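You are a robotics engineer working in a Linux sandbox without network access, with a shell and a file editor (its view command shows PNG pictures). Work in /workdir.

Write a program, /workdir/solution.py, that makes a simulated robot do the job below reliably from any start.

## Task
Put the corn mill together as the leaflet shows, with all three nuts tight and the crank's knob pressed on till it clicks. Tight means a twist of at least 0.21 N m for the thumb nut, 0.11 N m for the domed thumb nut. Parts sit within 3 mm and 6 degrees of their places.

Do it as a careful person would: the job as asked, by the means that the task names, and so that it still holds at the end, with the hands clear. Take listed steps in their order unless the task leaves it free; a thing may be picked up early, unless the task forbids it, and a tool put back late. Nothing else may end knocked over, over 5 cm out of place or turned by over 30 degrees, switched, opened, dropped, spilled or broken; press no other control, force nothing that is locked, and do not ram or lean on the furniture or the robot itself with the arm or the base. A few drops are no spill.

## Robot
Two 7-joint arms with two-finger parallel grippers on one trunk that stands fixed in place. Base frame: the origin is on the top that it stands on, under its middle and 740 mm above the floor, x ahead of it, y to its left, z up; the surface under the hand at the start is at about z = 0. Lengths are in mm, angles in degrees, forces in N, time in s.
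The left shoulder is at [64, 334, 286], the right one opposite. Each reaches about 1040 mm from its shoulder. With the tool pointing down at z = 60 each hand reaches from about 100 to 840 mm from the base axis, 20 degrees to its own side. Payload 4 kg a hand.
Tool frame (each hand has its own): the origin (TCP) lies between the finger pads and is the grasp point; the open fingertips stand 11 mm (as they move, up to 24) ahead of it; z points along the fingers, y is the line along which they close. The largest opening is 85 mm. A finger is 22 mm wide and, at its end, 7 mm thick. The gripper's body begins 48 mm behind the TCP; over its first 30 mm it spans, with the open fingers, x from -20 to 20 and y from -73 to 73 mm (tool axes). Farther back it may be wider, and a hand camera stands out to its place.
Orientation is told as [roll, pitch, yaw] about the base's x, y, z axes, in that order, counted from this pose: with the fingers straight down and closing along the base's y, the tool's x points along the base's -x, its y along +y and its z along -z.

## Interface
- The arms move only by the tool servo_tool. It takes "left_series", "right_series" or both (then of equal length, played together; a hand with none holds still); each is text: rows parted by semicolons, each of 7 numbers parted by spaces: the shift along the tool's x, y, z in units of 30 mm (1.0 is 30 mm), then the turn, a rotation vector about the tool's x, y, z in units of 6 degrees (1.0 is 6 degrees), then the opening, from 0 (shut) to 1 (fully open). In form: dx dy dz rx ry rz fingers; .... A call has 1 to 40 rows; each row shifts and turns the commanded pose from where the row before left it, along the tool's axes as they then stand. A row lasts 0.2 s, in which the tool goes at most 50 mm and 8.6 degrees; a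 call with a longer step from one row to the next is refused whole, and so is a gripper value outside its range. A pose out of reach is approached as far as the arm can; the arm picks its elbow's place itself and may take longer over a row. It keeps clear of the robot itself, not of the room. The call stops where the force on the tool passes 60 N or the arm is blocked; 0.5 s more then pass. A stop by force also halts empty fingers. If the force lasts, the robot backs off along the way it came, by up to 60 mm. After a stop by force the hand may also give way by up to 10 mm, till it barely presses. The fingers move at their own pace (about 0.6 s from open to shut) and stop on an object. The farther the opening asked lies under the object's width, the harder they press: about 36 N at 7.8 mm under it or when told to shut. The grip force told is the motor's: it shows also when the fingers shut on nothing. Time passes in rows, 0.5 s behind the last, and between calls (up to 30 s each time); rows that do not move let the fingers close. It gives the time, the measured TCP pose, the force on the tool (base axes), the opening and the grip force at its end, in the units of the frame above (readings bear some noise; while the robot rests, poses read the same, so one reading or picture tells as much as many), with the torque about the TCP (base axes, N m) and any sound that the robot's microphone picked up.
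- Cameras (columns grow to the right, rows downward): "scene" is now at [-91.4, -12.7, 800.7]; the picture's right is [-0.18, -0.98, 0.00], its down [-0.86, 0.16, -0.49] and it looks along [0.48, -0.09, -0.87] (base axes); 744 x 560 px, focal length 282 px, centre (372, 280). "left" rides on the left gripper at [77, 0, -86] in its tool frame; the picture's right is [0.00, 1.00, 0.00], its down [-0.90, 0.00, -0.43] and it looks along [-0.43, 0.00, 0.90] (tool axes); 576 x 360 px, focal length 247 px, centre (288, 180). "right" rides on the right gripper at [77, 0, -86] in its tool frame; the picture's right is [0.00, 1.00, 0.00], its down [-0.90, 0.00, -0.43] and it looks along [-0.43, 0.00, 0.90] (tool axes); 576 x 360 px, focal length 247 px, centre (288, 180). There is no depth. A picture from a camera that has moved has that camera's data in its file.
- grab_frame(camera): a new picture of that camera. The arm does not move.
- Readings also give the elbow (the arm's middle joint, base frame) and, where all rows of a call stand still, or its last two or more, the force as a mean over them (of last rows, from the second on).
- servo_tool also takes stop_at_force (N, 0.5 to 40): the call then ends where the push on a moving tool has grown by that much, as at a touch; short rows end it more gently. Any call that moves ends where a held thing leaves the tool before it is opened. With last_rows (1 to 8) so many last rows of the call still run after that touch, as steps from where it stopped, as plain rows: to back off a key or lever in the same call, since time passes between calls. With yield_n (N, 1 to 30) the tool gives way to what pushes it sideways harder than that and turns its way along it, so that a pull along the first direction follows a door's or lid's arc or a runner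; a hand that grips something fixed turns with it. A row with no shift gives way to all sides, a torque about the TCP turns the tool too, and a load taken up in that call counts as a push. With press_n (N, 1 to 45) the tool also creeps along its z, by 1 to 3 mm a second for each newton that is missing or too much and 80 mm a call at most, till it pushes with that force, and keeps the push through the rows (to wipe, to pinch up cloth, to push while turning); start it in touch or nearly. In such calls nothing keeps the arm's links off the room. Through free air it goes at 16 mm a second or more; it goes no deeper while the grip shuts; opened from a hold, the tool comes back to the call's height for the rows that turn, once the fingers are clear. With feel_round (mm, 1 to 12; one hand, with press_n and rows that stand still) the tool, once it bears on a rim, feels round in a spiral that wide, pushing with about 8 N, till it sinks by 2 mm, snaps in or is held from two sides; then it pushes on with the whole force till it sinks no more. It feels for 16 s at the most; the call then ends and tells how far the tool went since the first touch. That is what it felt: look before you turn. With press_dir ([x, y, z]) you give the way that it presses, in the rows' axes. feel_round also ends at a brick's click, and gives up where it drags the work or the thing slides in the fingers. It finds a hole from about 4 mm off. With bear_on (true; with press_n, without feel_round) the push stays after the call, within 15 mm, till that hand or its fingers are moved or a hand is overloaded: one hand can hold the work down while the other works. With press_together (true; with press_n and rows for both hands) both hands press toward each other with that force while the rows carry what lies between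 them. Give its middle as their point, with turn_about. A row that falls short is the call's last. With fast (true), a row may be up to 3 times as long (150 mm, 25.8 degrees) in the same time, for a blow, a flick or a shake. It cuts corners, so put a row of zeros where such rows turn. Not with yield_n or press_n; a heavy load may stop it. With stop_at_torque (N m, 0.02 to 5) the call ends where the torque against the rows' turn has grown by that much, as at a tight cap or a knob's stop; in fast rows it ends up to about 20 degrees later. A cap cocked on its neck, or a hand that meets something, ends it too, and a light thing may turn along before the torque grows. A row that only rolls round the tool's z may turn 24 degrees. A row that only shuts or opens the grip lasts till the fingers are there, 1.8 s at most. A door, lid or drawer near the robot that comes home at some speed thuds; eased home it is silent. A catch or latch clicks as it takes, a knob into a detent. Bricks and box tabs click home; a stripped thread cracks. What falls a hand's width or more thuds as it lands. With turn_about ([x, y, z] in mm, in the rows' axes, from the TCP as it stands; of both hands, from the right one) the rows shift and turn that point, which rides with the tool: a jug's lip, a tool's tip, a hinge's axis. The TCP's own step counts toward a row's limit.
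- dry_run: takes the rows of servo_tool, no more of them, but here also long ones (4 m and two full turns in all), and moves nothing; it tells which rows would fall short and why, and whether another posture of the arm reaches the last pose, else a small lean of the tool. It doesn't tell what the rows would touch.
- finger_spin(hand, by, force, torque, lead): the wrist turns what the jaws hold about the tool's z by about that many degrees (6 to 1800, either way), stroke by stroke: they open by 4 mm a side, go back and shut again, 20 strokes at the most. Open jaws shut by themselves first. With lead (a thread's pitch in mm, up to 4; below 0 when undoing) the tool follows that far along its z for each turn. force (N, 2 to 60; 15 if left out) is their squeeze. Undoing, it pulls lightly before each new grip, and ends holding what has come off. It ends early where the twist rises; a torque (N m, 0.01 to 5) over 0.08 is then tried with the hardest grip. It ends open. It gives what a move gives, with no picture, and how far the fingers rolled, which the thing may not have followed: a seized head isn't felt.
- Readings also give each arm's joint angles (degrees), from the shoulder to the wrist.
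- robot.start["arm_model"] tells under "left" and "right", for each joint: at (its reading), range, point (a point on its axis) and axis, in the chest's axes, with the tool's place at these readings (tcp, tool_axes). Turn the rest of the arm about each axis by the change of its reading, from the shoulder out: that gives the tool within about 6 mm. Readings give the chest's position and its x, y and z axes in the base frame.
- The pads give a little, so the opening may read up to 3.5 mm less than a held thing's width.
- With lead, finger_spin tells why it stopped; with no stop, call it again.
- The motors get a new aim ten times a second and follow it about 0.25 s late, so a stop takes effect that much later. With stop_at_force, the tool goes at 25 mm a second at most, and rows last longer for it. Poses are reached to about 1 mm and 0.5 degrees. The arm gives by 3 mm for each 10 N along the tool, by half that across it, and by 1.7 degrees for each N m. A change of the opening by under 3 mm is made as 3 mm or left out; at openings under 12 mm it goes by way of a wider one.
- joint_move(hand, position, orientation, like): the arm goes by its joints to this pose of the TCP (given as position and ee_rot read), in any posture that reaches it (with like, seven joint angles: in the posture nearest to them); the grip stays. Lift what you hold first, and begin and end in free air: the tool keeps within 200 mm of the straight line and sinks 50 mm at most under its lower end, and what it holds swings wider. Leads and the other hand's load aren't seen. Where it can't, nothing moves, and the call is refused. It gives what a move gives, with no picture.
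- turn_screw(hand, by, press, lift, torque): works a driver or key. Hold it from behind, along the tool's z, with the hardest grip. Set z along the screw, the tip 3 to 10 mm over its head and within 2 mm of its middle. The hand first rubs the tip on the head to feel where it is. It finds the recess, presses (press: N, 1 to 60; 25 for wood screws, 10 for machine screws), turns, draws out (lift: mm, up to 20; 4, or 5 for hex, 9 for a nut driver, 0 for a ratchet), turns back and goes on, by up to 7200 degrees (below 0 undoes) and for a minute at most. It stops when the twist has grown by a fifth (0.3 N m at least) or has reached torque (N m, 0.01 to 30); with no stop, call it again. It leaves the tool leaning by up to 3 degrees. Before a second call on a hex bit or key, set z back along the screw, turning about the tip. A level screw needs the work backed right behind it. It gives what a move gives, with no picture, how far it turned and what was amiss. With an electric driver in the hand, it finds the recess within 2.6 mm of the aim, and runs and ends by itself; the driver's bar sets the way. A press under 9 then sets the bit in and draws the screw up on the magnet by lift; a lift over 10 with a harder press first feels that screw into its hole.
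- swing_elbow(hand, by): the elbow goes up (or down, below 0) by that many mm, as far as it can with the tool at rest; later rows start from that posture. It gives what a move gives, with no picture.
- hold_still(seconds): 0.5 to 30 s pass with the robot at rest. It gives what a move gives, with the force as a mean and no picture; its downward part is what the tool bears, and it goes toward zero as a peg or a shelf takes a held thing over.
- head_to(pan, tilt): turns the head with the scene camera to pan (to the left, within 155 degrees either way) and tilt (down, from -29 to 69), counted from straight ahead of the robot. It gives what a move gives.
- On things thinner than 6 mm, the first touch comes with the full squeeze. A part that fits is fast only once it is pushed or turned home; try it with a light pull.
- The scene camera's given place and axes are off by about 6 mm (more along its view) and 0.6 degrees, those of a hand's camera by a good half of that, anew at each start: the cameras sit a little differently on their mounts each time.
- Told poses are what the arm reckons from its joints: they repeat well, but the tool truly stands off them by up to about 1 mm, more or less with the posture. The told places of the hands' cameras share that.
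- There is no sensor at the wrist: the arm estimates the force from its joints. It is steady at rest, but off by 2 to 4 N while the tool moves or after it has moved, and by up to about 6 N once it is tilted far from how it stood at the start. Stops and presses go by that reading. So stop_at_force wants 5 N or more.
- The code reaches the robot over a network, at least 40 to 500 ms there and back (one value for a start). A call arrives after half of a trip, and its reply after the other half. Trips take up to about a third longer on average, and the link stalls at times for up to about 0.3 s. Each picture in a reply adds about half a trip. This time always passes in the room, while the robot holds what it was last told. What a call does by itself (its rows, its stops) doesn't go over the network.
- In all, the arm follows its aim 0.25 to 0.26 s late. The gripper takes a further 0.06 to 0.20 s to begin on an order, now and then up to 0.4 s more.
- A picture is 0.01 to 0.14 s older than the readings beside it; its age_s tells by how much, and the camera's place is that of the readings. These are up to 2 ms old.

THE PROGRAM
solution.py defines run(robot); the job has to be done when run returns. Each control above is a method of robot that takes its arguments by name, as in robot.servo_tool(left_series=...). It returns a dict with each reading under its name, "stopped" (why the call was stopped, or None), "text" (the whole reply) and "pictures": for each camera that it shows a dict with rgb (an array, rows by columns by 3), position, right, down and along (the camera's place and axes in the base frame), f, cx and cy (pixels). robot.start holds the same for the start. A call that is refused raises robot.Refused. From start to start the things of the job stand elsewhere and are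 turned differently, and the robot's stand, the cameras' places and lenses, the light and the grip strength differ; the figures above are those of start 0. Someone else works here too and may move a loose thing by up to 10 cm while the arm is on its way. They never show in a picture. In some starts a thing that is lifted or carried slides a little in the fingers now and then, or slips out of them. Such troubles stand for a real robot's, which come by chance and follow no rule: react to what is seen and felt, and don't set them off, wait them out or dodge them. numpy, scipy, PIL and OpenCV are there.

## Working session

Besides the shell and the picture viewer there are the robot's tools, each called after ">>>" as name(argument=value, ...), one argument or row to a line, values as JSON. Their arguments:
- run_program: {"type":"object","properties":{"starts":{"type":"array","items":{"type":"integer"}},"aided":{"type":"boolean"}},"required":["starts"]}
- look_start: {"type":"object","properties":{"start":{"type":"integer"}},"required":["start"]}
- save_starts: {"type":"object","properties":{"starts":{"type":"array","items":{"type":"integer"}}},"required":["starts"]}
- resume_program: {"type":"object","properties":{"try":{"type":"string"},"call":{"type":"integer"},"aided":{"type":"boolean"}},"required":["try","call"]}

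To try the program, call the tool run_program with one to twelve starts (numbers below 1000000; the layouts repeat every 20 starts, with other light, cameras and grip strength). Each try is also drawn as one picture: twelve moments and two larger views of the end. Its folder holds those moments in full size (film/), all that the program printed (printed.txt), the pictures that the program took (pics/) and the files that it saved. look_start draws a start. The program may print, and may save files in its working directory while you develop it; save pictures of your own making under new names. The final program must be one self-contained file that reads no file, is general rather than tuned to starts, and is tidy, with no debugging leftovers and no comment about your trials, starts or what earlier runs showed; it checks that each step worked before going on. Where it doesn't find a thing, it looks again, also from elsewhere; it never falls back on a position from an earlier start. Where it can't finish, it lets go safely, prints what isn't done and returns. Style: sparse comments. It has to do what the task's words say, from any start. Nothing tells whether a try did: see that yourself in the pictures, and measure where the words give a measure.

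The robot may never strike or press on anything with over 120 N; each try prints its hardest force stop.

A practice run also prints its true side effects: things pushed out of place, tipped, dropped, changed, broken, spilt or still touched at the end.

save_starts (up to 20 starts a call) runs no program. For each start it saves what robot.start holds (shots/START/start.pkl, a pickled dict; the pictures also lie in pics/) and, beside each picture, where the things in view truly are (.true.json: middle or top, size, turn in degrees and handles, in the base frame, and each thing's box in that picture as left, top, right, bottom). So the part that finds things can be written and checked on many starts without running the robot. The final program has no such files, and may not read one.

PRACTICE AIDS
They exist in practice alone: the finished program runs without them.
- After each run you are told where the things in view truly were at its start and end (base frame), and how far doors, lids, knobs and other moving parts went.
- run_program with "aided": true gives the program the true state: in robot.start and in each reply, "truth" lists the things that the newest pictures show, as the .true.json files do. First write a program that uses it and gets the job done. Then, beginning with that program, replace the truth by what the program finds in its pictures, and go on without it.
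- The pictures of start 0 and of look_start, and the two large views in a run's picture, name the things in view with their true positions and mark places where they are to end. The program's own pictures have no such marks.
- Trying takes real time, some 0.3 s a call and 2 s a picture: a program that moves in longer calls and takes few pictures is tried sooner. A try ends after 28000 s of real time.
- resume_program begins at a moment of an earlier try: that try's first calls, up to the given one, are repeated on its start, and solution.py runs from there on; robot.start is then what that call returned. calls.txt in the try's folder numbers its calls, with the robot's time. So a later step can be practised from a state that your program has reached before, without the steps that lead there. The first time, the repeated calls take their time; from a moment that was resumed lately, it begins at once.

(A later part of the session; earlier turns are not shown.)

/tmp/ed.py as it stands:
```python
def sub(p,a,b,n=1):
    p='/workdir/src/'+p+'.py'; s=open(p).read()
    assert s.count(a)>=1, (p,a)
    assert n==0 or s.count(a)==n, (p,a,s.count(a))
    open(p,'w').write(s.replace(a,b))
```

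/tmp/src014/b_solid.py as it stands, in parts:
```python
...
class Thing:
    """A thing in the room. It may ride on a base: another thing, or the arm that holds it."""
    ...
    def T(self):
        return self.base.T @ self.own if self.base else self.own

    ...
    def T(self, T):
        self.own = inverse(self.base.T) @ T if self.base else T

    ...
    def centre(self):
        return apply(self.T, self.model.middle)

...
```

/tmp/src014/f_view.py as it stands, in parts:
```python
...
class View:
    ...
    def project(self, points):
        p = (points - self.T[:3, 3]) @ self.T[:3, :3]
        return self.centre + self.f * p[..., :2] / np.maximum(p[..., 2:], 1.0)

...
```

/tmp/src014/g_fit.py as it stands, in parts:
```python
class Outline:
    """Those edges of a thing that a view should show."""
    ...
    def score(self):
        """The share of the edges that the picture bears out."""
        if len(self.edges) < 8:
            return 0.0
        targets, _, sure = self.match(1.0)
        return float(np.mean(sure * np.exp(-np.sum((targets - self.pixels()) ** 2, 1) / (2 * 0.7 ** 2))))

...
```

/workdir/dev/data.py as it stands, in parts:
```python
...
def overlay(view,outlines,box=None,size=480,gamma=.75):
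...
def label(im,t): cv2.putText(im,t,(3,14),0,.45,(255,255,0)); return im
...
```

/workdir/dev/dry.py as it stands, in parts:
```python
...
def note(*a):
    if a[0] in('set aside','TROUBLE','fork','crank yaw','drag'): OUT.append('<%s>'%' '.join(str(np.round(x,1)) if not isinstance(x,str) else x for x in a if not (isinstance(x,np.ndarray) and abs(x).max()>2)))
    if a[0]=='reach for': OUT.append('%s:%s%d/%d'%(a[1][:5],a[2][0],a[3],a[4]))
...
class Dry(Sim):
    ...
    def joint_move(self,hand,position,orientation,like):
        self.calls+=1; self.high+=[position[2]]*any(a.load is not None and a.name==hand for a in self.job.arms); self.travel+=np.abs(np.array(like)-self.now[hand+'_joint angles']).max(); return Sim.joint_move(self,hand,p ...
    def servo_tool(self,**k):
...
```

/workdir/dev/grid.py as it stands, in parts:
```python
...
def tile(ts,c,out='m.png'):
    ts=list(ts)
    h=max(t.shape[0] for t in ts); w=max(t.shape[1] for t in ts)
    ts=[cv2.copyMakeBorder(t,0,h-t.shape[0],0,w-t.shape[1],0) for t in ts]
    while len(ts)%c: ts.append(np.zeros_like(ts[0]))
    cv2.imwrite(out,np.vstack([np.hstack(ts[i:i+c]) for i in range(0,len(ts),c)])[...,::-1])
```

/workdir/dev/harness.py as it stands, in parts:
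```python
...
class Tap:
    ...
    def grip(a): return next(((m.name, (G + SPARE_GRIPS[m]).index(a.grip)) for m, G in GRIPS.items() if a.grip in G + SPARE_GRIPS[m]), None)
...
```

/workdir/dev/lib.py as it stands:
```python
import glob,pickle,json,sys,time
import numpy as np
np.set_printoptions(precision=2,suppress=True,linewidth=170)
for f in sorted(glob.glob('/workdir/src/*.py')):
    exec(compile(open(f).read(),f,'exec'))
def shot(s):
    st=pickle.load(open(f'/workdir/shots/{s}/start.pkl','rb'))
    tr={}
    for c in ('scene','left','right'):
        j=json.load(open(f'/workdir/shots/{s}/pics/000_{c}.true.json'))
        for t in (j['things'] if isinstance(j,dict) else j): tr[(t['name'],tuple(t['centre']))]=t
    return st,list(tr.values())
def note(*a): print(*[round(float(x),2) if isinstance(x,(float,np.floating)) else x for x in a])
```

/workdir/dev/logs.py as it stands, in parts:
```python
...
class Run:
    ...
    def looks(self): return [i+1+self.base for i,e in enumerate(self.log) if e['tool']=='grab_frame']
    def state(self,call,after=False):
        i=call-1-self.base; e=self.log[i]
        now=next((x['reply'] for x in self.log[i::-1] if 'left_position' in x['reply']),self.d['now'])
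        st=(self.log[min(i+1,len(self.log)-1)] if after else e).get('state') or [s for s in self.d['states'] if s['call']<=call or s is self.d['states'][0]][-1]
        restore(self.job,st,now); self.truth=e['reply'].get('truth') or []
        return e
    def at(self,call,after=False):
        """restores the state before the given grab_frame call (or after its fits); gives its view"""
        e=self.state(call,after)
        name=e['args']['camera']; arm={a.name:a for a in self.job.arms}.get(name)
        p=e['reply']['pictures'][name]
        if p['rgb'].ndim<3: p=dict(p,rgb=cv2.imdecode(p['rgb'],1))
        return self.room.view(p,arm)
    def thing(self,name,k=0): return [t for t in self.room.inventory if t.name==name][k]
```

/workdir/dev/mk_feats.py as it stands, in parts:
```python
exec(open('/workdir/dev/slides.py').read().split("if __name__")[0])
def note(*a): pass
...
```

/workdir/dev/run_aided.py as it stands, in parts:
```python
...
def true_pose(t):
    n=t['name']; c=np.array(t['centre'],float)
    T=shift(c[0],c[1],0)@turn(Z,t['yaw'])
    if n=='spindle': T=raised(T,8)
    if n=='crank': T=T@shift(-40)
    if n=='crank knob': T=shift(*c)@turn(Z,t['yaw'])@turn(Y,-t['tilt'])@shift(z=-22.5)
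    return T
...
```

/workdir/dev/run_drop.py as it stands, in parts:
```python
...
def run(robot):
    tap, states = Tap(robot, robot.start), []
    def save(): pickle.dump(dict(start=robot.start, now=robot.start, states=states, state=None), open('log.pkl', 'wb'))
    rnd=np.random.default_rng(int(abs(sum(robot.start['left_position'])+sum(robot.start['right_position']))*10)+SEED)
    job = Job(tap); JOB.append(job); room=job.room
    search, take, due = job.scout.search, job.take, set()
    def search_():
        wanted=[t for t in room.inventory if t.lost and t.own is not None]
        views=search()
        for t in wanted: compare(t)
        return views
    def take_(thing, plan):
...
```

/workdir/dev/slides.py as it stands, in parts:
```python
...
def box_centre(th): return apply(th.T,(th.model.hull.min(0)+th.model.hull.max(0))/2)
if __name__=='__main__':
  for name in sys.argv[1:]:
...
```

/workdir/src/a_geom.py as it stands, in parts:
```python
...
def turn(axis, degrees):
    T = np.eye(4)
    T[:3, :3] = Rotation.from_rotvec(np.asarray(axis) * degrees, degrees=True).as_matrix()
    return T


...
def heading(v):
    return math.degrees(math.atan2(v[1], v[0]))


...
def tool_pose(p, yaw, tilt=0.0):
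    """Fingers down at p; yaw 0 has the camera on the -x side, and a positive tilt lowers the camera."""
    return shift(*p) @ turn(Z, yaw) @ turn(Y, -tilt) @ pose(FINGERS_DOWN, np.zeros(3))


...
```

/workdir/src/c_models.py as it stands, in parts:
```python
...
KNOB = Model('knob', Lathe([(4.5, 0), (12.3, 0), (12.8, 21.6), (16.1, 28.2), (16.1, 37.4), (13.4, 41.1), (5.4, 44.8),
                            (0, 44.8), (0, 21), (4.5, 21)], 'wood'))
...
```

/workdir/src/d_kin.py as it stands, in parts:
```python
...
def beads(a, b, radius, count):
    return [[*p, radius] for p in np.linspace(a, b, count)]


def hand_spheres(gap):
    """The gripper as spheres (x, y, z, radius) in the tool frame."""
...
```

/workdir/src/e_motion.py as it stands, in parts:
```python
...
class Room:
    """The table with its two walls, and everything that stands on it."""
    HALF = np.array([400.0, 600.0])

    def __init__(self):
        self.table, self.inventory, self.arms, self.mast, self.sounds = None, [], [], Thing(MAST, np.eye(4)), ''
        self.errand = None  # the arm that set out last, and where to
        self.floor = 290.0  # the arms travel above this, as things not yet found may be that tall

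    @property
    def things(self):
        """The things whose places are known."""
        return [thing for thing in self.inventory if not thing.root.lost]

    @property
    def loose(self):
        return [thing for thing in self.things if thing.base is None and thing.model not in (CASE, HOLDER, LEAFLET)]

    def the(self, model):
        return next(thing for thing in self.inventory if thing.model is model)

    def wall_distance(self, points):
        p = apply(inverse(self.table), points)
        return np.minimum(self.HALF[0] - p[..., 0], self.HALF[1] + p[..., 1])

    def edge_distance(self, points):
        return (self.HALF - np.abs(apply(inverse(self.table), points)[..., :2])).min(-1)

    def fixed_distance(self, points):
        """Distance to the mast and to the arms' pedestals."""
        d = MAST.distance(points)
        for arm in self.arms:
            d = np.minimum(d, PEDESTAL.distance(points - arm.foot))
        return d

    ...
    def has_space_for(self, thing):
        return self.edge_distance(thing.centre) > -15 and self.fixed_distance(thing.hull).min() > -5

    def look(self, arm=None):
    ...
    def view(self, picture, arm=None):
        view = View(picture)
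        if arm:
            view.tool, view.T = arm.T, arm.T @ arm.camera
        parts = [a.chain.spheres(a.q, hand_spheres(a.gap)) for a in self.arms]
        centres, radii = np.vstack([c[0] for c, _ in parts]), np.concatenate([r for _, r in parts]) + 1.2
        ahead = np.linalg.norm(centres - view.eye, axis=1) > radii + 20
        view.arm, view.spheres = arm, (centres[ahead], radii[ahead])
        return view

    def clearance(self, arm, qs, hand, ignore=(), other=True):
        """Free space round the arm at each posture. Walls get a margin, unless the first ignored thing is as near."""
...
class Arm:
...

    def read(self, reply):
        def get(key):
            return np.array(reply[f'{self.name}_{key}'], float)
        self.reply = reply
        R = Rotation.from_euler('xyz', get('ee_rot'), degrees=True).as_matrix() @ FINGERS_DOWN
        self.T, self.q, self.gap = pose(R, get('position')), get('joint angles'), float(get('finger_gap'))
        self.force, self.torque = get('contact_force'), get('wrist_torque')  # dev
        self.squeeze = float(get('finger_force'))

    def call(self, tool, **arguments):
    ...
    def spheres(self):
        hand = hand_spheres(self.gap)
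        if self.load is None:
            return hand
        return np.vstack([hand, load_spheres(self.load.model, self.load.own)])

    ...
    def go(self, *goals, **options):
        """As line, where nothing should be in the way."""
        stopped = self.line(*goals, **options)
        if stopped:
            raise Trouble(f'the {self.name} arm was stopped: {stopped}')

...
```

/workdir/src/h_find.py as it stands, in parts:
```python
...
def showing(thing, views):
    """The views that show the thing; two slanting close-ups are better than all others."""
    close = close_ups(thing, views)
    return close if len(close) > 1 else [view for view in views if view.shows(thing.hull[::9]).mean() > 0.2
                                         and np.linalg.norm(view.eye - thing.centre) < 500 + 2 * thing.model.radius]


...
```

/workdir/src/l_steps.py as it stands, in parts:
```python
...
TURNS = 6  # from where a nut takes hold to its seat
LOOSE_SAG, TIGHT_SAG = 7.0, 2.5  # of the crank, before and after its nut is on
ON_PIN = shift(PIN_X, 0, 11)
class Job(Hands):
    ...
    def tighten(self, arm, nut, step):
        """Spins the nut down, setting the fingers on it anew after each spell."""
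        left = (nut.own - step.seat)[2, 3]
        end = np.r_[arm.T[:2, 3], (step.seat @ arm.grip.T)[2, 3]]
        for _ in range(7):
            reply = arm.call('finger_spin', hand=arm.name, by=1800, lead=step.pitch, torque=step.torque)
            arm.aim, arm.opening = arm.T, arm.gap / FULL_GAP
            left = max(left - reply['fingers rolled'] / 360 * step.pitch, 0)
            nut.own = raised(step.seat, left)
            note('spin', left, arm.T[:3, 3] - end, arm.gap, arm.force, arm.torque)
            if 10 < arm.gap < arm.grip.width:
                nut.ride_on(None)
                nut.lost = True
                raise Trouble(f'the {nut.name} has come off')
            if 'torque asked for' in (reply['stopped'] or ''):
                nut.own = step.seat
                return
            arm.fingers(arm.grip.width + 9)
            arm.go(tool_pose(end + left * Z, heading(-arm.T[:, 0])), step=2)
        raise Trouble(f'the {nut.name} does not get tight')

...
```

View /workdir/runs/017_start47/film.png

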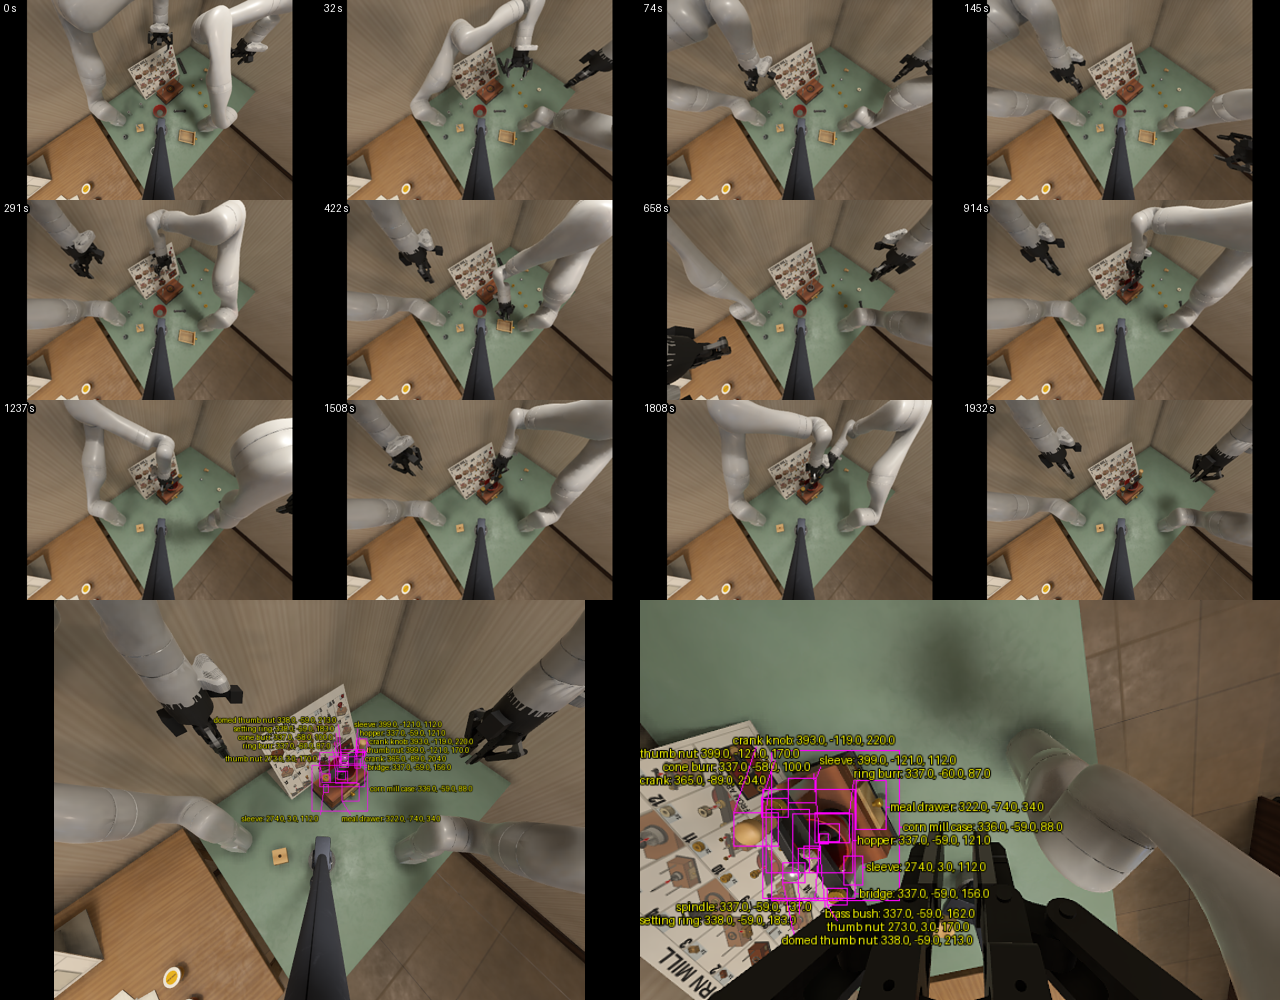

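```bash
cd /workdir && export OMP_NUM_THREADS=1 OPENBLAS_NUM_THREADS=1; cat > /tmp/t1.py <<'E'
exec(open('/workdir/dev/slides.py').read().split("if __name__")[0])
R=Run('017_start47')
for c in range(396,412):
    e=R.state(c,True); a=R.job.arms[0]; r=e['reply']
    cs,rs=a.chain.spheres(a.q,hand_spheres(30)); w=R.room.wall_distance(cs[0])-rs
    print(c,e['tool'],a.q.round(),r.get('left_elbow'),'wall',w[:12].round(),'clear',R.room.clearance(a,a.q,hand_spheres(30),[R.job.case]).round())
print(R.room.table, a.chain.limits)
# elbow drift in all finger_spin calls
for n in range(40,50):
    R=Run('017_start%d'%n); out=[]
    for i,e in enumerate(R.log):
        if e['tool']=='finger_spin':
            h=e['args']['hand']; b=next(x['reply'] for x in R.log[i-1::-1] if 'left_position' in x['reply'])
            q0,q1=np.array(b[h+'_joint angles']),np.array(e['reply'][h+'_joint angles'])
            out.append('%s j3 %d>%d j7 %d>%d el %d'%(h[0],q0[2],q1[2],q0[6],q1[6],np.linalg.norm(np.subtract(b[h+'_elbow'],e['reply'][h+'_elbow']))))
    print(n,' | '.join(out))
E
python /tmp/t1.py
```

```text
396 servo_tool [ 76.  74.   0.  22.  -0.  84. -61.] [160.1, -63.1, 400.0] wall [145. 195. 249. 286. 323. 351. 367. 395. 423. 452. 482. 462.] clear [9.]
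397 servo_tool [ 76.  74.   0.  10.  -1.  96. -61.] [160.0, -63.1, 398.9] wall [145. 195. 249. 287. 324. 351. 367. 395. 423. 452. 482. 462.] clear [10.]
398 joint_move [ 57.  15.   0. 100.   0.  66. -12.] [121.9, 244.1, 693.1] wall [144. 147. 153. 159. 165. 161. 177. 188. 199. 210. 223. 233.] clear [60.]
399 grab_frame [ 57.  15.   0. 100.   0.  66. -12.] None wall [144. 147. 153. 159. 165. 161. 177. 188. 199. 210. 223. 233.] clear [60.]
400 servo_tool [ 57.  18.   0. 105.   0.  58. -13.] [134.0, 226.2, 687.0] wall [144. 148. 155. 162. 168. 165. 181. 191. 202. 212. 225. 234.] clear [22.]
401 grab_frame [ 57.  18.   0. 105.   0.  58. -13.] None wall [144. 148. 155. 162. 168. 165. 181. 191. 202. 212. 225. 234.] clear [22.]
402 servo_tool [ 57.  18.   0. 105.   0.  58. -13.] [134.0, 226.2, 687.0] wall [144. 148. 155. 162. 168. 165. 181. 191. 202. 212. 225. 234.] clear [22.]
403 servo_tool [ 57.  19.   0. 106.   0.  56. -13.] [138.0, 221.0, 685.0] wall [144. 148. 156. 163. 169. 166. 182. 192. 203. 213. 226. 235.] clear [11.]
404 servo_tool [ 57.  18.  -0. 106.   0.  56. -13.] [138.0, 221.0, 685.0] wall [144. 148. 156. 162. 169. 166. 182. 192. 202. 213. 225. 234.] clear [0.]
405 finger_spin [ 10.  41. -76. 105.  43.  70. 177.] [328.1, 293.2, 608.0] wall [145. 103.  65.  40.  15. -20.  -4.  38.  79. 120. 163. 203.] clear [-36.]
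406 servo_tool [ 10.  41. -77. 105.  43.  70. 176.] [327.9, 293.1, 609.0] wall [145. 103.  65.  41.  16. -19.  -3.  38.  79. 120. 163. 204.] clear [-35.]
407 servo_tool [ 10.  41. -79. 105.  45.  72. 175.] [328.0, 294.0, 608.9] wall [145. 103.  65.  40.  15. -20.  -4.  39.  81. 123. 168. 210.] clear [-36.]
408 servo_tool [ 10.  40. -84. 102.  44.  77. 175.] [326.1, 297.0, 611.1] wall [145. 103.  65.  40.  15. -21.  -5.  39.  83. 126. 172. 215.] clear [-37.]
409 servo_tool [ 10.  40. -84. 102.  44.  77. 175.] [326.1, 297.0, 611.1] wall [145. 103.  65.  40.  15. -21.  -5.  39.  83. 126. 172. 215.] clear [-37.]
410 joint_move [  2. -22.   1. 100.   0. 102. 119.] [-99.0, 341.1, 674.9] wall [146. 171. 199. 219. 239. 248. 264. 230. 195. 161. 128.  92.] clear [42.]
411 joint_move [  2. -22.   1. 100.   0. 102. 119.] [-98.0, 340.9, 675.9] wall [146. 171. 199. 219. 239. 248. 264. 230. 195. 161. 129.  92.] clear [42.]
[[   0.71   -0.71    0.    265.22]
 [   0.71    0.71    0.   -141.77]
 [   0.      0.      1.      0.  ]
 [   0.      0.      0.      1.  ]] [[-175.  175.]
 [-126.  126.]
 [-175.  175.]
 [   2.  145.]
 [-175.  175.]
 [-117.  117.]
 [-175.  175.]]
40 l j3 0>-71 j7 -45>175 el 213 | l j3 -72>-70 j7 174>175 el 12 | l j3 -71>-45 j7 175>89 el 99 | r j3 0>71 j7 -43>-175 el 192 | r j3 73>86 j7 -175>-175 el 73 | r j3 86>28 j7 -175>-56 el 207 | r j3 0>13 j7 6>-159 el 17 | r j3 13>10 j7 -159>-159 el 5 | r j3 10>-13 j7 -160>-21 el 32
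41 r j3 0>77 j7 -16>-175 el 223 | r j3 78>76 j7 -174>-175 el 9 | r j3 77>64 j7 -174>-147 el 57 | l j3 0>-63 j7 62>169 el 182 | l j3 -63>-65 j7 168>168 el 12 | l j3 -64>-22 j7 167>16 el 136 | r j3 -2>7 j7 -65>-164 el 12 | r j3 7>4 j7 -163>-154 el 3 | r j3 4>-13 j7 -154>-39 el 24
42 l j3 -1>-70 j7 -15>175 el 201 | l j3 -71>-70 j7 175>175 el 8 | l j3 -70>-58 j7 175>140 el 51 | l j3 0>-93 j7 -68>175 el 299 | l j3 -94>-92 j7 174>175 el 10 | l j3 -92>-50 j7 175>66 el 204 | l j3 -2>-85 j7 68>175 el 243 | l j3 -86>-84 j7 173>175 el 15 | l j3 -85>-33 j7 173>26 el 189
43 r j3 -1>69 j7 66>-175 el 191 | r j3 71>68 j7 -174>-175 el 9 | r j3 70>26 j7 -174>-64 el 138 | r j3 -1>36 j7 68>-173 el 98 | r j3 38>34 j7 -172>-175 el 9 | r j3 34>5 j7 -174>-71 el 73 | l j3 -2>-62 j7 65>175 el 158 | l j3 -62>-63 j7 175>175 el 5 | l j3 -63>-19 j7 175>24 el 125
44 l j3 -2>-62 j7 41>168 el 168 | l j3 -61>-62 j7 168>167 el 4 | l j3 -63>-18 j7 168>15 el 137 | l j3 -2>-92 j7 60>175 el 303 | l j3 -93>-91 j7 173>175 el 14 | l j3 -92>-52 j7 174>65 el 202 | l j3 0>-78 j7 65>175 el 217 | l j3 -80>-77 j7 173>175 el 10 | l j3 -79>-26 j7 173>17 el 172
45 l j3 -2>-66 j7 58>173 el 188 | l j3 -69>-68 j7 171>171 el 4 | l j3 -69>-22 j7 171>12 el 156 | r j3 0>57 j7 -5>-175 el 157 | r j3 58>56 j7 -175>-175 el 5 | r j3 57>49 j7 -175>-161 el 21 | r j3 -2>18 j7 67>-175 el 33 | r j3 18>10 j7 -175>-158 el 13 | r j3 10>-4 j7 -157>-80 el 26
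46 l j3 -2>-59 j7 60>170 el 161 | l j3 -59>-60 j7 171>170 el 9 | l j3 -60>-16 j7 170>17 el 132 | r j3 -1>31 j7 64>-171 el 77 | r j3 32>27 j7 -171>-163 el 12 | r j3 28>10 j7 -163>-96 el 42 | l j3 0>-85 j7 70>174 el 256 | l j3 -87>-69 j7 173>175 el 82 | l j3 -71>-34 j7 174>24 el 124
47 r j3 0>82 j7 -61>-175 el 230 | r j3 82>81 j7 -175>-175 el 8 | r j3 81>21 j7 -175>-13 el 187 | l j3 0>-76 j7 -12>176 el 217 | r j3 -2>56 j7 -12>-175 el 127 | r j3 57>54 j7 -174>-175 el 12 | r j3 54>22 j7 -175>-101 el 75 | l j3 0>-64 j7 64>172 el 171 | l j3 -66>-66 j7 171>171 el 3 | l j3 -67>-27 j7 170>17 el 126
48 r j3 -2>77 j7 61>-175 el 231 | r j3 77>76 j7 -175>-175 el 5 | r j3 76>34 j7 -175>-72 el 146 | l j3 1>-82 j7 -56>175 el 249 | l j3 -83>-81 j7 173>175 el 11 | l j3 -82>-56 j7 174>70 el 127 | l j3 -2>-78 j7 65>175 el 215 | l j3 -80>-77 j7 174>175 el 11 | l j3 -79>-29 j7 174>28 el 169
49 l j3 -2>-62 j7 56>174 el 175 | l j3 -64>-64 j7 173>173 el 2 | l j3 -65>-20 j7 172>22 el 143 | l j3 -1>-83 j7 63>175 el 257 | l j3 -83>-83 j7 175>175 el 3 | l j3 -84>-29 j7 174>12 el 214 | l j3 -2>-81 j7 67>175 el 234 | l j3 -84>-80 j7 172>175 el 16 | l j3 -82>-30 j7 173>24 el 181
```

```bash
cd /workdir && head -40 runs/017_start41/notes.txt | cut -c1-220
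```

```text
[1 1s] === step 0
[7 7s] calibrated 0.91
[10 12s] calibrated 0.93
[11 12s] leaflet 0.22
[33 79s] swept 1717 8 54.0
[33 79s] found case 0.53 [333.95 -94.97  88.25] 1.0 [(0.52, 'case', 0, 1.0), (0.17, 'case', 11, 1.0)]
[33 79s] found drawer 0.57 [242.51 115.64  21.8 ] 1.0 [(0.4, 'drawer', 8, 1.0), (0.4, 'drawer', 21, 1.0)]
[33 79s] found hopper 0.43 [401.46  97.44  28.15] 1.0 []
[33 79s] found spindle holder 0.61 [256.68 287.07  13.95] 1.0 [(0.61, 'spindle holder', 0, 1.0), (0.46, 'spindle holder', 839, 1.0)]
[33 79s] found bridge 0.71 [ 505.21 -389.3     6.05] 1.0 []
[33 79s] found crank 0.56 [ 469.33 -566.83   16.  ] 1.0 [(0.5, 'crank', 0, 1.0), (0.17, 'crank', 580, 1.0)]
[33 79s] found knob 0.38 [ 663.58 -274.16   15.27] 0.12 [(0.38, 'knob', 494, 0.1), (0.38, 'knob', 494, 0.1)]
[33 79s] found cone burr 0.72 [567.94 242.3   16.15] 1.0 [(0.62, 'sleeve', 255, 1.0), (0.62, 'sleeve', 255, 1.0)]
[33 79s] found sleeve 0.62 [315.39 216.73  38.25] 1.0 [(0.62, 'sleeve', 0, 1.0), (0.61, 'sleeve', 188, 1.0)]
[33 79s] found sleeve 0.61 [501.41 187.45  38.25] 1.0 [(0.58, 'ring burr', 331, 1.0), (0.58, 'ring burr', 331, 1.0)]
[33 79s] found ring burr 0.58 [285.46 436.86  13.05] 1.0 [(0.58, 'ring burr', 0, 1.0)]
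[33 79s] found setting ring 0.71 [ 379.06 -480.33    7.85] 1.0 [(0.71, 'thumb nut', 537, 1.0), (0.7, 'thumb nut', 537, 1.0)]
[33 79s] found thumb nut 0.71 [171.59  15.44   7.4 ] 1.0 [(0.7, 'thumb nut', 0, 1.0), (0.7, 'thumb nut', 0, 1.0)]
[33 79s] found bush 0.69 [ 305.84 -356.81   11.85] 1.0 [(0.65, 'thumb nut', 284, 1.0), (0.65, 'thumb nut', 284, 1.0)]
[33 79s] found thumb nut 0.65 [ 145.09 -122.2     7.4 ] 1.0 [(0.65, 'thumb nut', 0, 1.0), (0.65, 'thumb nut', 0, 1.0)]
[33 79s] found domed nut 0.48 [ 177.64 -532.16    9.55] 1.0 [(0.14, 'domed nut', 943, 1.0), (0.05, 'domed nut', 779, 1.0)]
[33 79s] still lost []
[35 115s] confirm case 0.67 0.97 [0.54 0.04 0.  ] 0.04
[35 115s] label [-0.53 -0.53 -0.53]
[37 120s] confirm case 0.65 0.97 [-1.76  1.72  0.  ] 0.05
[37 120s] label [-0.17 -0.46 -0.49]
[37 120s] reach for drawer right 0 9.68
[40 127s] confirm drawer 0.72 1.0 [-0.85  0.67  0.  ] -0.11
[40 127s] rivals [0.41 0.38 0.2 ]
[42 129s] confirm drawer 0.77 0.93 [-0.08  0.41  0.  ] 0.09
[42 129s] glance drawer 0.72 1.0
[42 129s] glance sleeve 0.78 0.83
[42 129s] glance thumb nut 0.84 1.0
[42 129s] glance thumb nut 0.75 1.0
[45 134s] gripped 4.9 5 40.4 [1.3 0.9 1.2]
[51 153s] in hand drawer 0.77 0.01 0.77
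[51 153s] confirm case 0.66 0.14 [ 0.91 -1.4   0.  ] -0.07
[53 161s] in hand drawer 0.78 -0.02 0.78
[53 161s] confirm case 0.72 0.13 [ 0.38 -1.29  0.  ] -0.01
[56 164s] in hand drawer 0.78 -0.01 0.78
```

```bash
cd /workdir && export OMP_NUM_THREADS=1 OPENBLAS_NUM_THREADS=1; cat > /tmp/t1.py <<'E'
exec(open('/workdir/dev/slides.py').read().split("if __name__")[0])
for n in (40,41,47,43):
    R=Run('017_start%d'%n)
    for i,e in enumerate(R.log):
        if e['tool']=='finger_spin':
            h=e['args']['hand']; b=next(x['reply'] for x in R.log[i-1::-1] if 'left_position' in x['reply']); r=e['reply']
            print(n,i+1,h,np.round(b[h+'_joint angles']),np.round(r[h+'_joint angles']),'yaw %d>%d'%(b[h+'_ee_rot'][2],r[h+'_ee_rot'][2]),r['fingers rolled'],r['strokes'],'%.0fs'%(r['time']-b['time']),(r['stopped'] or '')[:90])
print(r['text'])
print(R.job.arms[0].chain.signs,R.job.arms[1].chain.signs)
E
python /tmp/t1.py; grep -h "finger_spin" runs/00*/calls.txt | cut -c1-150 | awk '{$1="";$2="";print}' | sort | uniq -c | sort -rn | head
```

```text
40 327 left [ 62.  27.  -0.  92.   0.  60. -46.] [ 24.  47. -72.  91.  46.  76. 175.] yaw 163>-97 980.0 6 65s 
40 330 left [ 24.  48. -73.  91.  47.  76. 174.] [ 24.  46. -71.  92.  46.  74. 176.] yaw -97>-97 900.0 6 72s 
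40 333 left [ 24.  48. -71.  91.  46.  76. 175.] [ 35.  36. -45.  92.  27.  65.  89.] yaw -97>4 296.0 4 39s the twist at the wrist rose to the torque asked for
40 378 right [ 27.  23.   0. 100.   0.  57. -44.] [  71.   38.   71.  102.  -38.   70. -176.] yaw 163>-7 890.0 6 65s 
40 381 right [  72.   38.   73.  102.  -39.   70. -175.] [  75.   48.   86.  102.  -49.   79. -175.] yaw -7>-16 730.0 5 61s 
40 384 right [  75.   48.   86.  102.  -49.   79. -175.] [ 47.  24.  28. 101. -12.  58. -57.] yaw -16>138 543.0 6 62s the twist at the wrist rose to the torque asked for
40 483 right [ 37.  13.   0. 106.   0.  61.   6.] [  47.   12.   14.  107.   -4.   60. -159.] yaw -137>52 890.0 6 61s 
40 486 right [  48.   13.   14.  107.   -3.   61. -160.] [  44.   13.   10.  107.   -3.   60. -160.] yaw 52>52 900.0 6 72s 
40 489 right [  44.   13.   10.  106.   -3.   61. -160.] [ 26.  14. -14. 106.   4.  61. -21.] yaw 52>-160 380.0 5 49s the twist at the wrist rose to the torque asked for
41 303 right [ 36.  25.  -1.  96.   0.  59. -17.] [  82.   43.   77.   99.  -43.   74. -175.] yaw -159>0 920.0 6 66s 
41 306 right [  82.   44.   78.   98.  -45.   76. -174.] [  81.   43.   76.   99.  -43.   74. -175.] yaw 0>0 720.0 5 60s 
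41 309 right [  82.   44.   78.   99.  -45.   75. -174.] [  77.   37.   65.   99.  -36.   68. -147.] yaw 0>35 500.0 5 53s the twist at the wrist rose to the torque asked for
41 338 left [67. 30. -0. 87.  0. 63. 62.] [ 33.  46. -64.  86.  41.  74. 169.] yaw 50>-89 860.0 6 61s 
41 341 left [ 33.  46. -63.  86.  42.  74. 169.] [ 32.  47. -66.  86.  43.  74. 168.] yaw -89>-90 900.0 6 72s 
41 344 left [ 33.  47. -65.  86.  44.  75. 168.] [ 54.  33. -22.  86.  14.  63.  17.] yaw -90>84 399.0 5 50s the twist at the wrist rose to the torque asked for
41 444 right [ 38.  12.  -2. 107.   0.  61. -65.] [  47.   11.    7.  108.   -1.   60. -164.] yaw 155>55 820.0 6 61s 
41 447 right [  46.   12.    7.  108.   -2.   60. -163.] [  44.   12.    5.  108.   -1.   60. -155.] yaw 55>64 890.0 6 73s 
41 450 right [  45.   12.    5.  108.   -1.   60. -155.] [ 30.  13. -13. 107.   4.  60. -39.] yaw 64>-174 457.0 5 52s the twist at the wrist rose to the torque asked for
47 371 right [ 31.  20.  -1. 105.   0.  56. -61.] [  82.   40.   82.  107.  -43.   72. -175.] yaw 150>-8 880.0 6 66s 
47 374 right [  82.   40.   82.  107.  -42.   72. -175.] [  82.   39.   81.  108.  -42.   71. -175.] yaw -8>-8 720.0 5 61s 
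47 377 right [  82.   40.   81.  107.  -42.   71. -176.] [ 48.  20.  22. 106.  -9.  55. -14.] yaw -8>-171 579.0 6 65s the twist at the wrist rose to the torque asked for
47 405 left [ 57.  18.  -0. 106.   0.  56. -13.] [ 10.  41. -76. 105.  43.  70. 177.] yaw 135>-96 201.0 2 9s the arm was blocked (upper arm on something outside); the commanded pose is now the measur
47 418 right [ 55.  19.  -3. 106.   1.  55. -13.] [  98.   26.   56.  108.  -25.   59. -175.] yaw -134>35 910.0 6 66s 
47 421 right [  98.   27.   58.  107.  -26.   60. -174.] [  96.   25.   54.  108.  -24.   59. -175.] yaw 35>36 720.0 5 60s 
47 424 right [  96.   26.   54.  107.  -24.   59. -176.] [  74.   20.   23.  107.  -10.   55. -101.] yaw 36>125 321.0 4 39s the twist at the wrist rose to the torque asked for
47 522 left [55. 26.  0. 86. -0. 68. 65.] [ 19.  41. -64.  85.  38.  77. 172.] yaw 60>-78 860.0 6 62s 
47 525 left [ 18.  42. -66.  85.  39.  78. 172.] [ 18.  42. -66.  85.  38.  77. 172.] yaw -78>-78 900.0 6 72s 
47 528 left [ 18.  43. -67.  85.  40.  79. 171.] [ 37.  29. -27.  86.  14.  68.  17.] yaw -78>96 415.0 5 50s the twist at the wrist rose to the torque asked for
43 316 right [33. 24. -2. 98.  1. 58. 67.] [  76.   38.   70.   99.  -38.   71. -175.] yaw -78>1 1000.0 6 66s 
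43 319 right [  77.   39.   71.  100.  -39.   70. -174.] [  76.   38.   69.  100.  -37.   70. -176.] yaw 1>1 720.0 5 59s 
43 322 right [  77.   39.   71.  100.  -39.   70. -174.] [ 52.  25.  27.  99. -13.  58. -65.] yaw 1>136 450.0 5 52s the twist at the wrist rose to the torque asked for
43 350 right [47. 39. -2. 71.  1. 70. 69.] [  67.   42.   37.   72.  -25.   74. -174.] yaw -62>37 980.0 6 64s 
43 353 right [  68.   43.   38.   72.  -26.   74. -173.] [  66.   42.   35.   72.  -24.   74. -175.] yaw 37>36 900.0 6 72s 
43 356 right [  66.   42.   35.   73.  -24.   72. -175.] [ 51.  39.   6.  72.  -4.  69. -71.] yaw 36>154 296.0 4 38s the twist at the wrist rose to the torque asked for
43 456 left [40. 28. -2. 82.  1. 69. 65.] [ 10.  42. -62.  81.  38.  79. 175.] yaw 72>-67 860.0 6 62s 
43 459 left [  8.  42. -63.  82.  38.  78. 176.] [  9.  43. -63.  81.  39.  79. 175.] yaw -67>-68 900.0 6 71s 
43 462 left [  8.  43. -64.  82.  38.  78. 175.] [ 30.  31. -20.  82.  10.  70.  24.] yaw -68>105 400.0 5 50s the twist at the wrist rose to the torque asked for
time: 1411.6
left_position: [428.5, 0.4, 229.8]
left_ee_rot: [0.6, -0.3, 105.6]
left_contact_force: [0.8, 1.3, 0.4]
left_mean force: [0.9, 1.25, 0.37]
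left_wrist_torque: [-0.24, 0.15, -0.01]
left_finger_gap: 36.4
left_finger_force: 0.1
left_joint angles: [29.5, 30.8, -19.5, 81.6, 10.0, 70.0, 24.5]
left_elbow: [249.0, 229.9, 649.0]
right_position: [423.8, -93.8, 199.9]
right_ee_rot: [0.3, -71.9, 87.0]
right_contact_force: [-0.3, -0.1, 1.6]
right_mean force: [-0.68, 0.0, 1.77]
right_wrist_torque: [-0.07, -0.16, -0.31]
right_finger_gap: 25.6
right_finger_force: 0.2
right_joint angles: [-9.7, 41.5, -0.2, 124.6, -78.9, 74.0, -14.5]
right_elbow: [333.8, -382.0, 601.1]
chest position: [0.0, -0.0, 285.9]
chest axes: [[1.0, 0.0, 0.0], [0.0, 1.0, 0.0], [0.0, 0.0, 1.0]]
head pan, tilt: [7.0, 64.2]
fingers rolled: 400.0
strokes: 5
stopped: the twist at the wrist rose to the torque asked for
[-1.  1.  1.  1.  1.  1.  1.] [ 1.  1. -1.  1. -1.  1. -1.]
```

```bash
cd /workdir && export OMP_NUM_THREADS=1 OPENBLAS_NUM_THREADS=1; cat dev/data.py | head -60; grep -h "found knob\|found domed\|found hopper\|found case" runs/017_*/notes.txt runs/015_*/notes.txt | cut -c1-150 | awk '{print $4,$5,$6}' | sort | awk '{a[$1]=a[$1]" "($2+0>0?$2:$3)} END{for(k in a)print k,a[k]}'
```

```text
exec(open('/workdir/dev/lib.py').read())
NAMES={'corn mill case':'CASE','meal drawer':'DRAWER','ring burr':'RING_BURR','spindle':'SPINDLE','cone burr':'CONE_BURR','hopper':'HOPPER','sleeve':'SLEEVE','bridge':'BRIDGE','brass bush':'BUSH','thumb nut':'THUMB_NUT','setting ring':'SETTING_RING','crank':'CRANK','domed thumb nut':'DOMED_NUT','crank knob':'KNOB','leaflet':'LEAFLET'}
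def true_pose(t):
    n=t['name']; c=np.array(t['centre'],float)
    T=shift(c[0],c[1],0)@turn(Z,t['yaw'])
    if n=='spindle': T=raised(T,8)
    if n=='crank': T=T@shift(-40)
    if n=='crank knob': T=shift(*c)@turn(Z,t['yaw'])@turn(Y,-t['tilt'])@shift(z=-22.5)
    return T
class Fake: pass
NOM=shift(77,0,-86)@turn(Y,-25.5)@turn(Z,90)
def load_run(name):
    d=pickle.load(open(f'/workdir/runs/{name}/log.pkl','rb'))
    r=Fake(); r.start=d['start']; room=Room(d['table']); arms=[Arm(r,n,room) for n in ('left','right')]
    views=[]; truth={}
    for e in [dict(truth=d['start'].get('truth'))]+d['log']:
        for t in e['truth'] or []:
            if t['name'] in NAMES: truth.setdefault((t['name'],round(t['centre'][0]),round(t['centre'][1])),t)
    for e in d['log']:
        for i,a in enumerate(arms):
            a.q=e['q'][i]; a.gap=e['gap'][i] if isinstance(e.get('gap'),list) else 85.3
        arm={'left':arms[0],'right':arms[1]}.get(e['hand'])
        if arm: arm.T=e['T']; arm.camera=NOM
        v=room.view(e['pic'],arm); v.told=v.T; v.tag=e.get('tag',''); v.tool=e['T']; v.hand=e['hand']; views.append(v)
    things=[]
    for t in truth.values():
        if any(o.t['name']==t['name'] and np.linalg.norm(np.array(o.t['centre'])-t['centre'])<10 for o in things): continue
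        th=Thing(globals()[NAMES[t['name']]],true_pose(t)); th.t=t; things.append(th)
        if t['name']=='spindle':
            h=Thing(HOLDER,raised(th.T,-8)); h.t=dict(t,name='holder'); things.append(h)
    return room,views,things
def overlay(view,outlines,box=None,size=480,gamma=.75):
    px=np.vstack([o.pixels() for o in outlines]) if outlines else np.array([[0,0],view.size])
    lo,hi=(px.min(0)-8,px.max(0)+8) if box is None else map(np.array,box)
    c=(lo+hi)/2; k=size/(hi-lo).max(); sg=-1 if view.T[2,1]>0 else 1
    M=np.array([[sg*k,0,size/2-sg*k*c[0]],[0,sg*k,size/2-sg*k*c[1]]])
    im=cv2.warpAffine((255*(view.rgb/255)**gamma).astype('u1'),M,(size,size),flags=cv2.INTER_CUBIC)
    for o in outlines:
        for p in o.pixels()@M[:,:2].T+M[:,2]: cv2.circle(im,tuple(np.rint(p*16).astype(int)),16,(0,255,255),-1,cv2.LINE_AA,4)
    return im
def label(im,t): cv2.putText(im,t,(3,14),0,.45,(255,255,0)); return im
sys.path.insert(0,'/workdir/dev'); from grid import tile
def seek_o(o,R=8,step=1.):
    g=np.array([(x,y,0) for x in np.arange(-R,R+.1,step) for y in np.arange(-R,R+.1,step)])
    s=o.rough_scores(o.thing.T,g); o.thing.T=shift(*g[s.argmax()])@o.thing.T
def load_cal(run):
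    room,views,things=load_run(run)
    for a in room.arms:
        vs=[v for v in views if v.arm is a]
        if vs: calibrate(a,vs[:2])
        for v in vs: v.T=v.tool@a.camera
    return room,views,things
hopper  0.38 0.39 0.43 0.44 0.45 0.45 0.46 0.46 0.46 0.47 0.48 0.49 0.49 0.5 0.5 0.5 0.5 0.52 0.52 0.53 0.54 0.55 0.57
knob  0.38 0.41 0.42 0.44 0.44 0.49 0.49 0.52 0.52 0.53 0.53 0.53 0.53 0.53 0.55 0.57 0.58 0.59 0.6 0.6 0.6 0.62 0.64 0.65 0.65 0.67 0.68 0.69 0.7 0.73 0.73 0.74 0.74 0.75 0.75 0.77 0.81
case  0.46 0.47 0.48 0.5 0.5 0.52 0.52 0.53 0.53 0.54 0.54 0.55 0.55 0.56 0.57 0.57 0.57 0.59 0.6 0.6 0.61 0.62
domed  0.41 0.46 0.46 0.48 0.5 0.5 0.51 0.53 0.53 0.54 0.56 0.56 0.58 0.59 0.59 0.59 0.62 0.62 0.64 0.64 0.66 0.67 0.71 0.71 0.72 0.73 0.76 0.76 0.76 0.78
```

```bash
cd /workdir && export OMP_NUM_THREADS=1 OPENBLAS_NUM_THREADS=1; cat dev/grid.py; sed -n 1,25p dev/slides.py | cut -c1-200; cat > /tmp/t1.py <<'E'
exec(open('/workdir/dev/slides.py').read().split("if __name__")[0])
R=Run('017_start41'); calls=[c for c in R.looks() if 11<c<=33]; views=[R.at(c) for c in calls]
R.state(34); kn=R.thing('knob'); print(kn.centre, R.room.wall_distance(kn.centre))
tk=Thing(KNOB,true_pose([t for t in R.d['start']['truth'] if t['name']=='crank knob'][0]))
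ims=[]
for th in kn,tk:
    for c,v in zip(calls,views):
        if v in showing(th,views):
            o=Outline(v,th,[t for t in R.room.things if t is not kn])
            if len(o.edges):
                px=v.project(th.centre[None])[0]
                ims.append(label(overlay(v,[o],(px-35,px+35),320),'%d %.2f sh %.2f d%d'%(c,o.score(),o.share,np.linalg.norm(v.eye-th.centre))))
tile(ims,4)
E
python /tmp/t1.py
```

```text
import pickle,sys,numpy as np,cv2
def rectify(pic,O,U,V,ur,vr,k):
    u,v=np.meshgrid(np.arange(ur[0],ur[1],1/k),np.arange(vr[0],vr[1],1/k))
    P=O+u[...,None]*U+v[...,None]*V-pic['position']
    z=P@pic['along']
    mx=(pic['cx']-0.5+pic['f']*(P@pic['right'])/z).astype('f4'); my=(pic['cy']-0.5+pic['f']*(P@pic['down'])/z).astype('f4')
    return cv2.remap(pic['rgb'],mx,my,cv2.INTER_CUBIC)
def grid(im,ur,vr,k,step=10,gamma=0.6):
    im=(255*(im/255.)**gamma).astype('u1'); ov=im.copy()
    for u in range(-(-ur[0]//step)*step,ur[1],step):
        x=int(round((u-ur[0])*k)); cv2.line(ov,(x,0),(x,im.shape[0]),(255,0,0) if u%(5*step)==0 else (0,255,255))
    for v in range(-(-vr[0]//step)*step,vr[1],step):
        y=int(round((v-vr[0])*k)); cv2.line(ov,(0,y),(im.shape[1],y),(255,0,0) if v%(5*step)==0 else (0,255,255))
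    im=cv2.addWeighted(im,.7,ov,.3,0)
    for u in range(-(-ur[0]//step)*step,ur[1],step):
        if u%(2*step)==0: cv2.putText(im,str(u),(int((u-ur[0])*k)-10,12),0,0.38,(0,0,255))
    for v in range(-(-vr[0]//step)*step,vr[1],step):
        if v%(2*step)==0: cv2.putText(im,str(v),(0,int((v-vr[0])*k)+4),0,0.38,(0,0,255))
    return im
def tile(ts,c,out='m.png'):
    ts=list(ts)
    h=max(t.shape[0] for t in ts); w=max(t.shape[1] for t in ts)
    ts=[cv2.copyMakeBorder(t,0,h-t.shape[0],0,w-t.shape[1],0) for t in ts]
    while len(ts)%c: ts.append(np.zeros_like(ts[0]))
    cv2.imwrite(out,np.vstack([np.hstack(ts[i:i+c]) for i in range(0,len(ts),c)])[...,::-1])
"""True pose of held things in the tool frame, call by call; prints changes."""
exec(open('/workdir/dev/logs.py').read())
INV={v:k for k,v in NAMES.items()}
def tname(m): return next((k for k,v in NAMES.items() if globals()[v] is m),None)
def true_of(R,th):
    c=[t for t in R.truth if t['name']==tname(th.model)]
    return min(c,key=lambda t:np.linalg.norm(np.array(t['centre'])-th.centre),default=None)
def box_centre(th): return apply(th.T,(th.model.hull.min(0)+th.model.hull.max(0))/2)
if __name__=='__main__':
  for name in sys.argv[1:]:
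    R=Run(name); last={}
    for c in range(R.base+1,R.base+len(R.log)):
        e=R.state(c,True)
        for a in R.job.arms:
            if not a.load: last.pop(a.name,None); continue
            t=true_of(R,a.load)
            if t is None: continue
            p=apply(inverse(a.T),t['centre']); err=p-apply(inverse(a.T),box_centre(a.load)); dt=t['tilt']-min(angle_between(a.load.T[:3,2],Z),angle_between(a.load.T[:3,2],-Z))
            l=last.get(a.name)
            if l is not None and l[0] is a.load.model and (np.linalg.norm(p-l[1])>2.2 or np.linalg.norm(err-l[2])>2.2 or abs(dt-l[3])>4) and np.linalg.norm(a.force)<5:
                print(name,c,e['tool'][:6],a.load.name,'grip',a.grip.tilt,'moved',(p-l[1]).round(1),'err',err.round(1),'tilt err %.0f'%dt)
            last[a.name]=(a.load.model,p,err,dt)
[ 663.58 -274.16   15.27] 5.929385723489304
```

View /workdir/m.png

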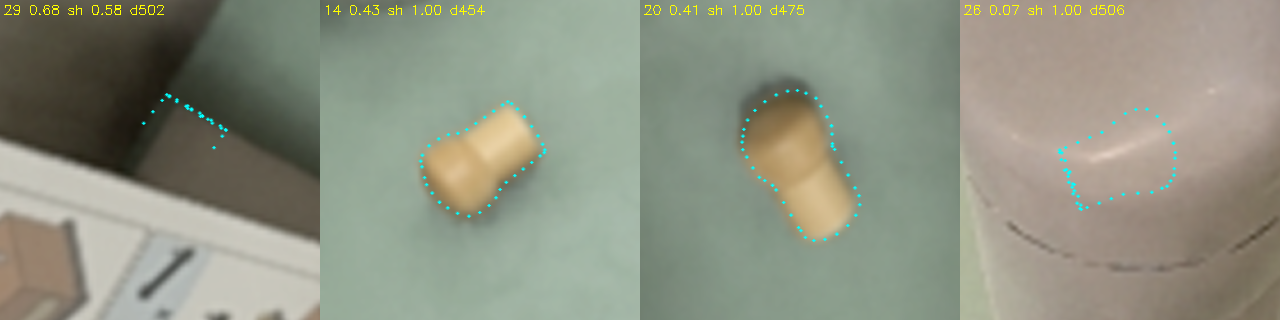

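```bash
cd /workdir && export OMP_NUM_THREADS=1 OPENBLAS_NUM_THREADS=1; python - <<'E'
exec(open('/tmp/ed.py').read())
sub('l_steps','''        """Spins the nut down, setting the fingers on it anew after each spell."""
        left = (nut.own - step.seat)[2, 3]
        end = np.r_[arm.T[:2, 3], (step.seat @ arm.grip.T)[2, 3]]
        for _ in range(7):
            reply = arm.call('finger_spin', hand=arm.name, by=1800, lead=step.pitch, torque=step.torque)
''','''        """Spins the nut down, a stroke at a time: near the end of the wrist's range the elbow would swing out."""
        left = (nut.own - step.seat)[2, 3]
        end = np.r_[arm.T[:2, 3], (step.seat @ arm.grip.T)[2, 3]]
        for _ in range(30):
            stroke = float(np.clip(STROKE / 2 - arm.roll, 40, STROKE))
            reply = arm.call('finger_spin', hand=arm.name, by=stroke, lead=step.pitch, torque=step.torque)
''')
sub('l_steps','''            note('spin', left, arm.T[:3, 3] - end, arm.gap, arm.force, arm.torque)
''','''            note('spin', left, arm.T[:3, 3] - end, arm.gap, arm.force, arm.torque, arm.q.round())
''')
sub('l_steps','''            arm.go(tool_pose(end + left * Z, heading(-arm.T[:, 0])), step=2)
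''','''            tool = tool_pose(end + left * Z, heading(-arm.T[:, 0]))
            arm.go(*[tool @ turn(Z, -share * (arm.roll + STROKE / 2)) for share in (0, 0.5, 1)], step=2)
''')
sub('l_steps','''LOOSE_SAG, TIGHT''','''STROKE = 180
LOOSE_SAG, TIGHT''')
sub('e_motion','''    def read(self, reply):
''','''    @property
    def roll(self):
        """How far the wrist is turned from the middle of its range, about the tool's z."""
        return self.q[6] * self.chain.signs[6]

    def read(self, reply):
''')
sub('e_motion','''        centres, radii = np.vstack([c[0] for c, _ in parts]), np.concatenate([r for _, r in parts]) + 1.2
        ahead = np.linalg.norm(centres - view.eye, axis=1) > radii + 20
        view.arm, view.spheres = arm, (centres[ahead], radii[ahead])
''','''        spheres = np.vstack([np.c_[centres[0], radii + 1.2] for centres, radii in parts] + [MAST_SPHERES]
                            + [beads(a.foot, a.chain.shoulder, 54, 9) for a in self.arms])
        spheres = spheres[np.linalg.norm(spheres[:, :3] - view.eye, axis=1) > spheres[:, 3] + 20]
        view.spheres = spheres[:, :3], spheres[:, 3]
''')
sub('e_motion','''        return self.edge_distance(thing.centre) > -15 and self.fixed_distance(thing.hull).min() > -5
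''','''        return (self.edge_distance(thing.centre) > -15 and self.wall_distance(thing.hull).min() > -12
                and self.fixed_distance(thing.hull).min() > -5)
''')
E
grep -n "view.arm\|\.arm\b" src/[fghj]_*.py | grep view; grep -n "room.mast\|MAST" src/*.py | cut -c1-170
```

```text
src/c_models.py:45:MAST = Model('mast', tube(50, 0, 0, 90), Box((-115, 68), (-28, 28), (85, 110)),
src/e_motion.py:20:        self.table, self.inventory, self.arms, self.mast, self.sounds = None, [], [], Thing(MAST, np.eye(4)), ''
src/e_motion.py:45:        d = MAST.distance(points)
src/e_motion.py:68:        spheres = np.vstack([np.c_[centres[0], radii + 1.2] for centres, radii in parts] + [MAST_SPHERES]
src/g_fit.py:91:    outlines = [Outline(view, Thing(MAST, view.tool), edges=pad_edges()) for view in views]
src/h_find.py:15:    chroma, free = log[..., [0, 2]] - log[..., [1]], view.unblocked([room.mast], 0.0)
src/h_find.py:268:    free = view.full_size(view.unblocked([room.mast], 100.0))
```

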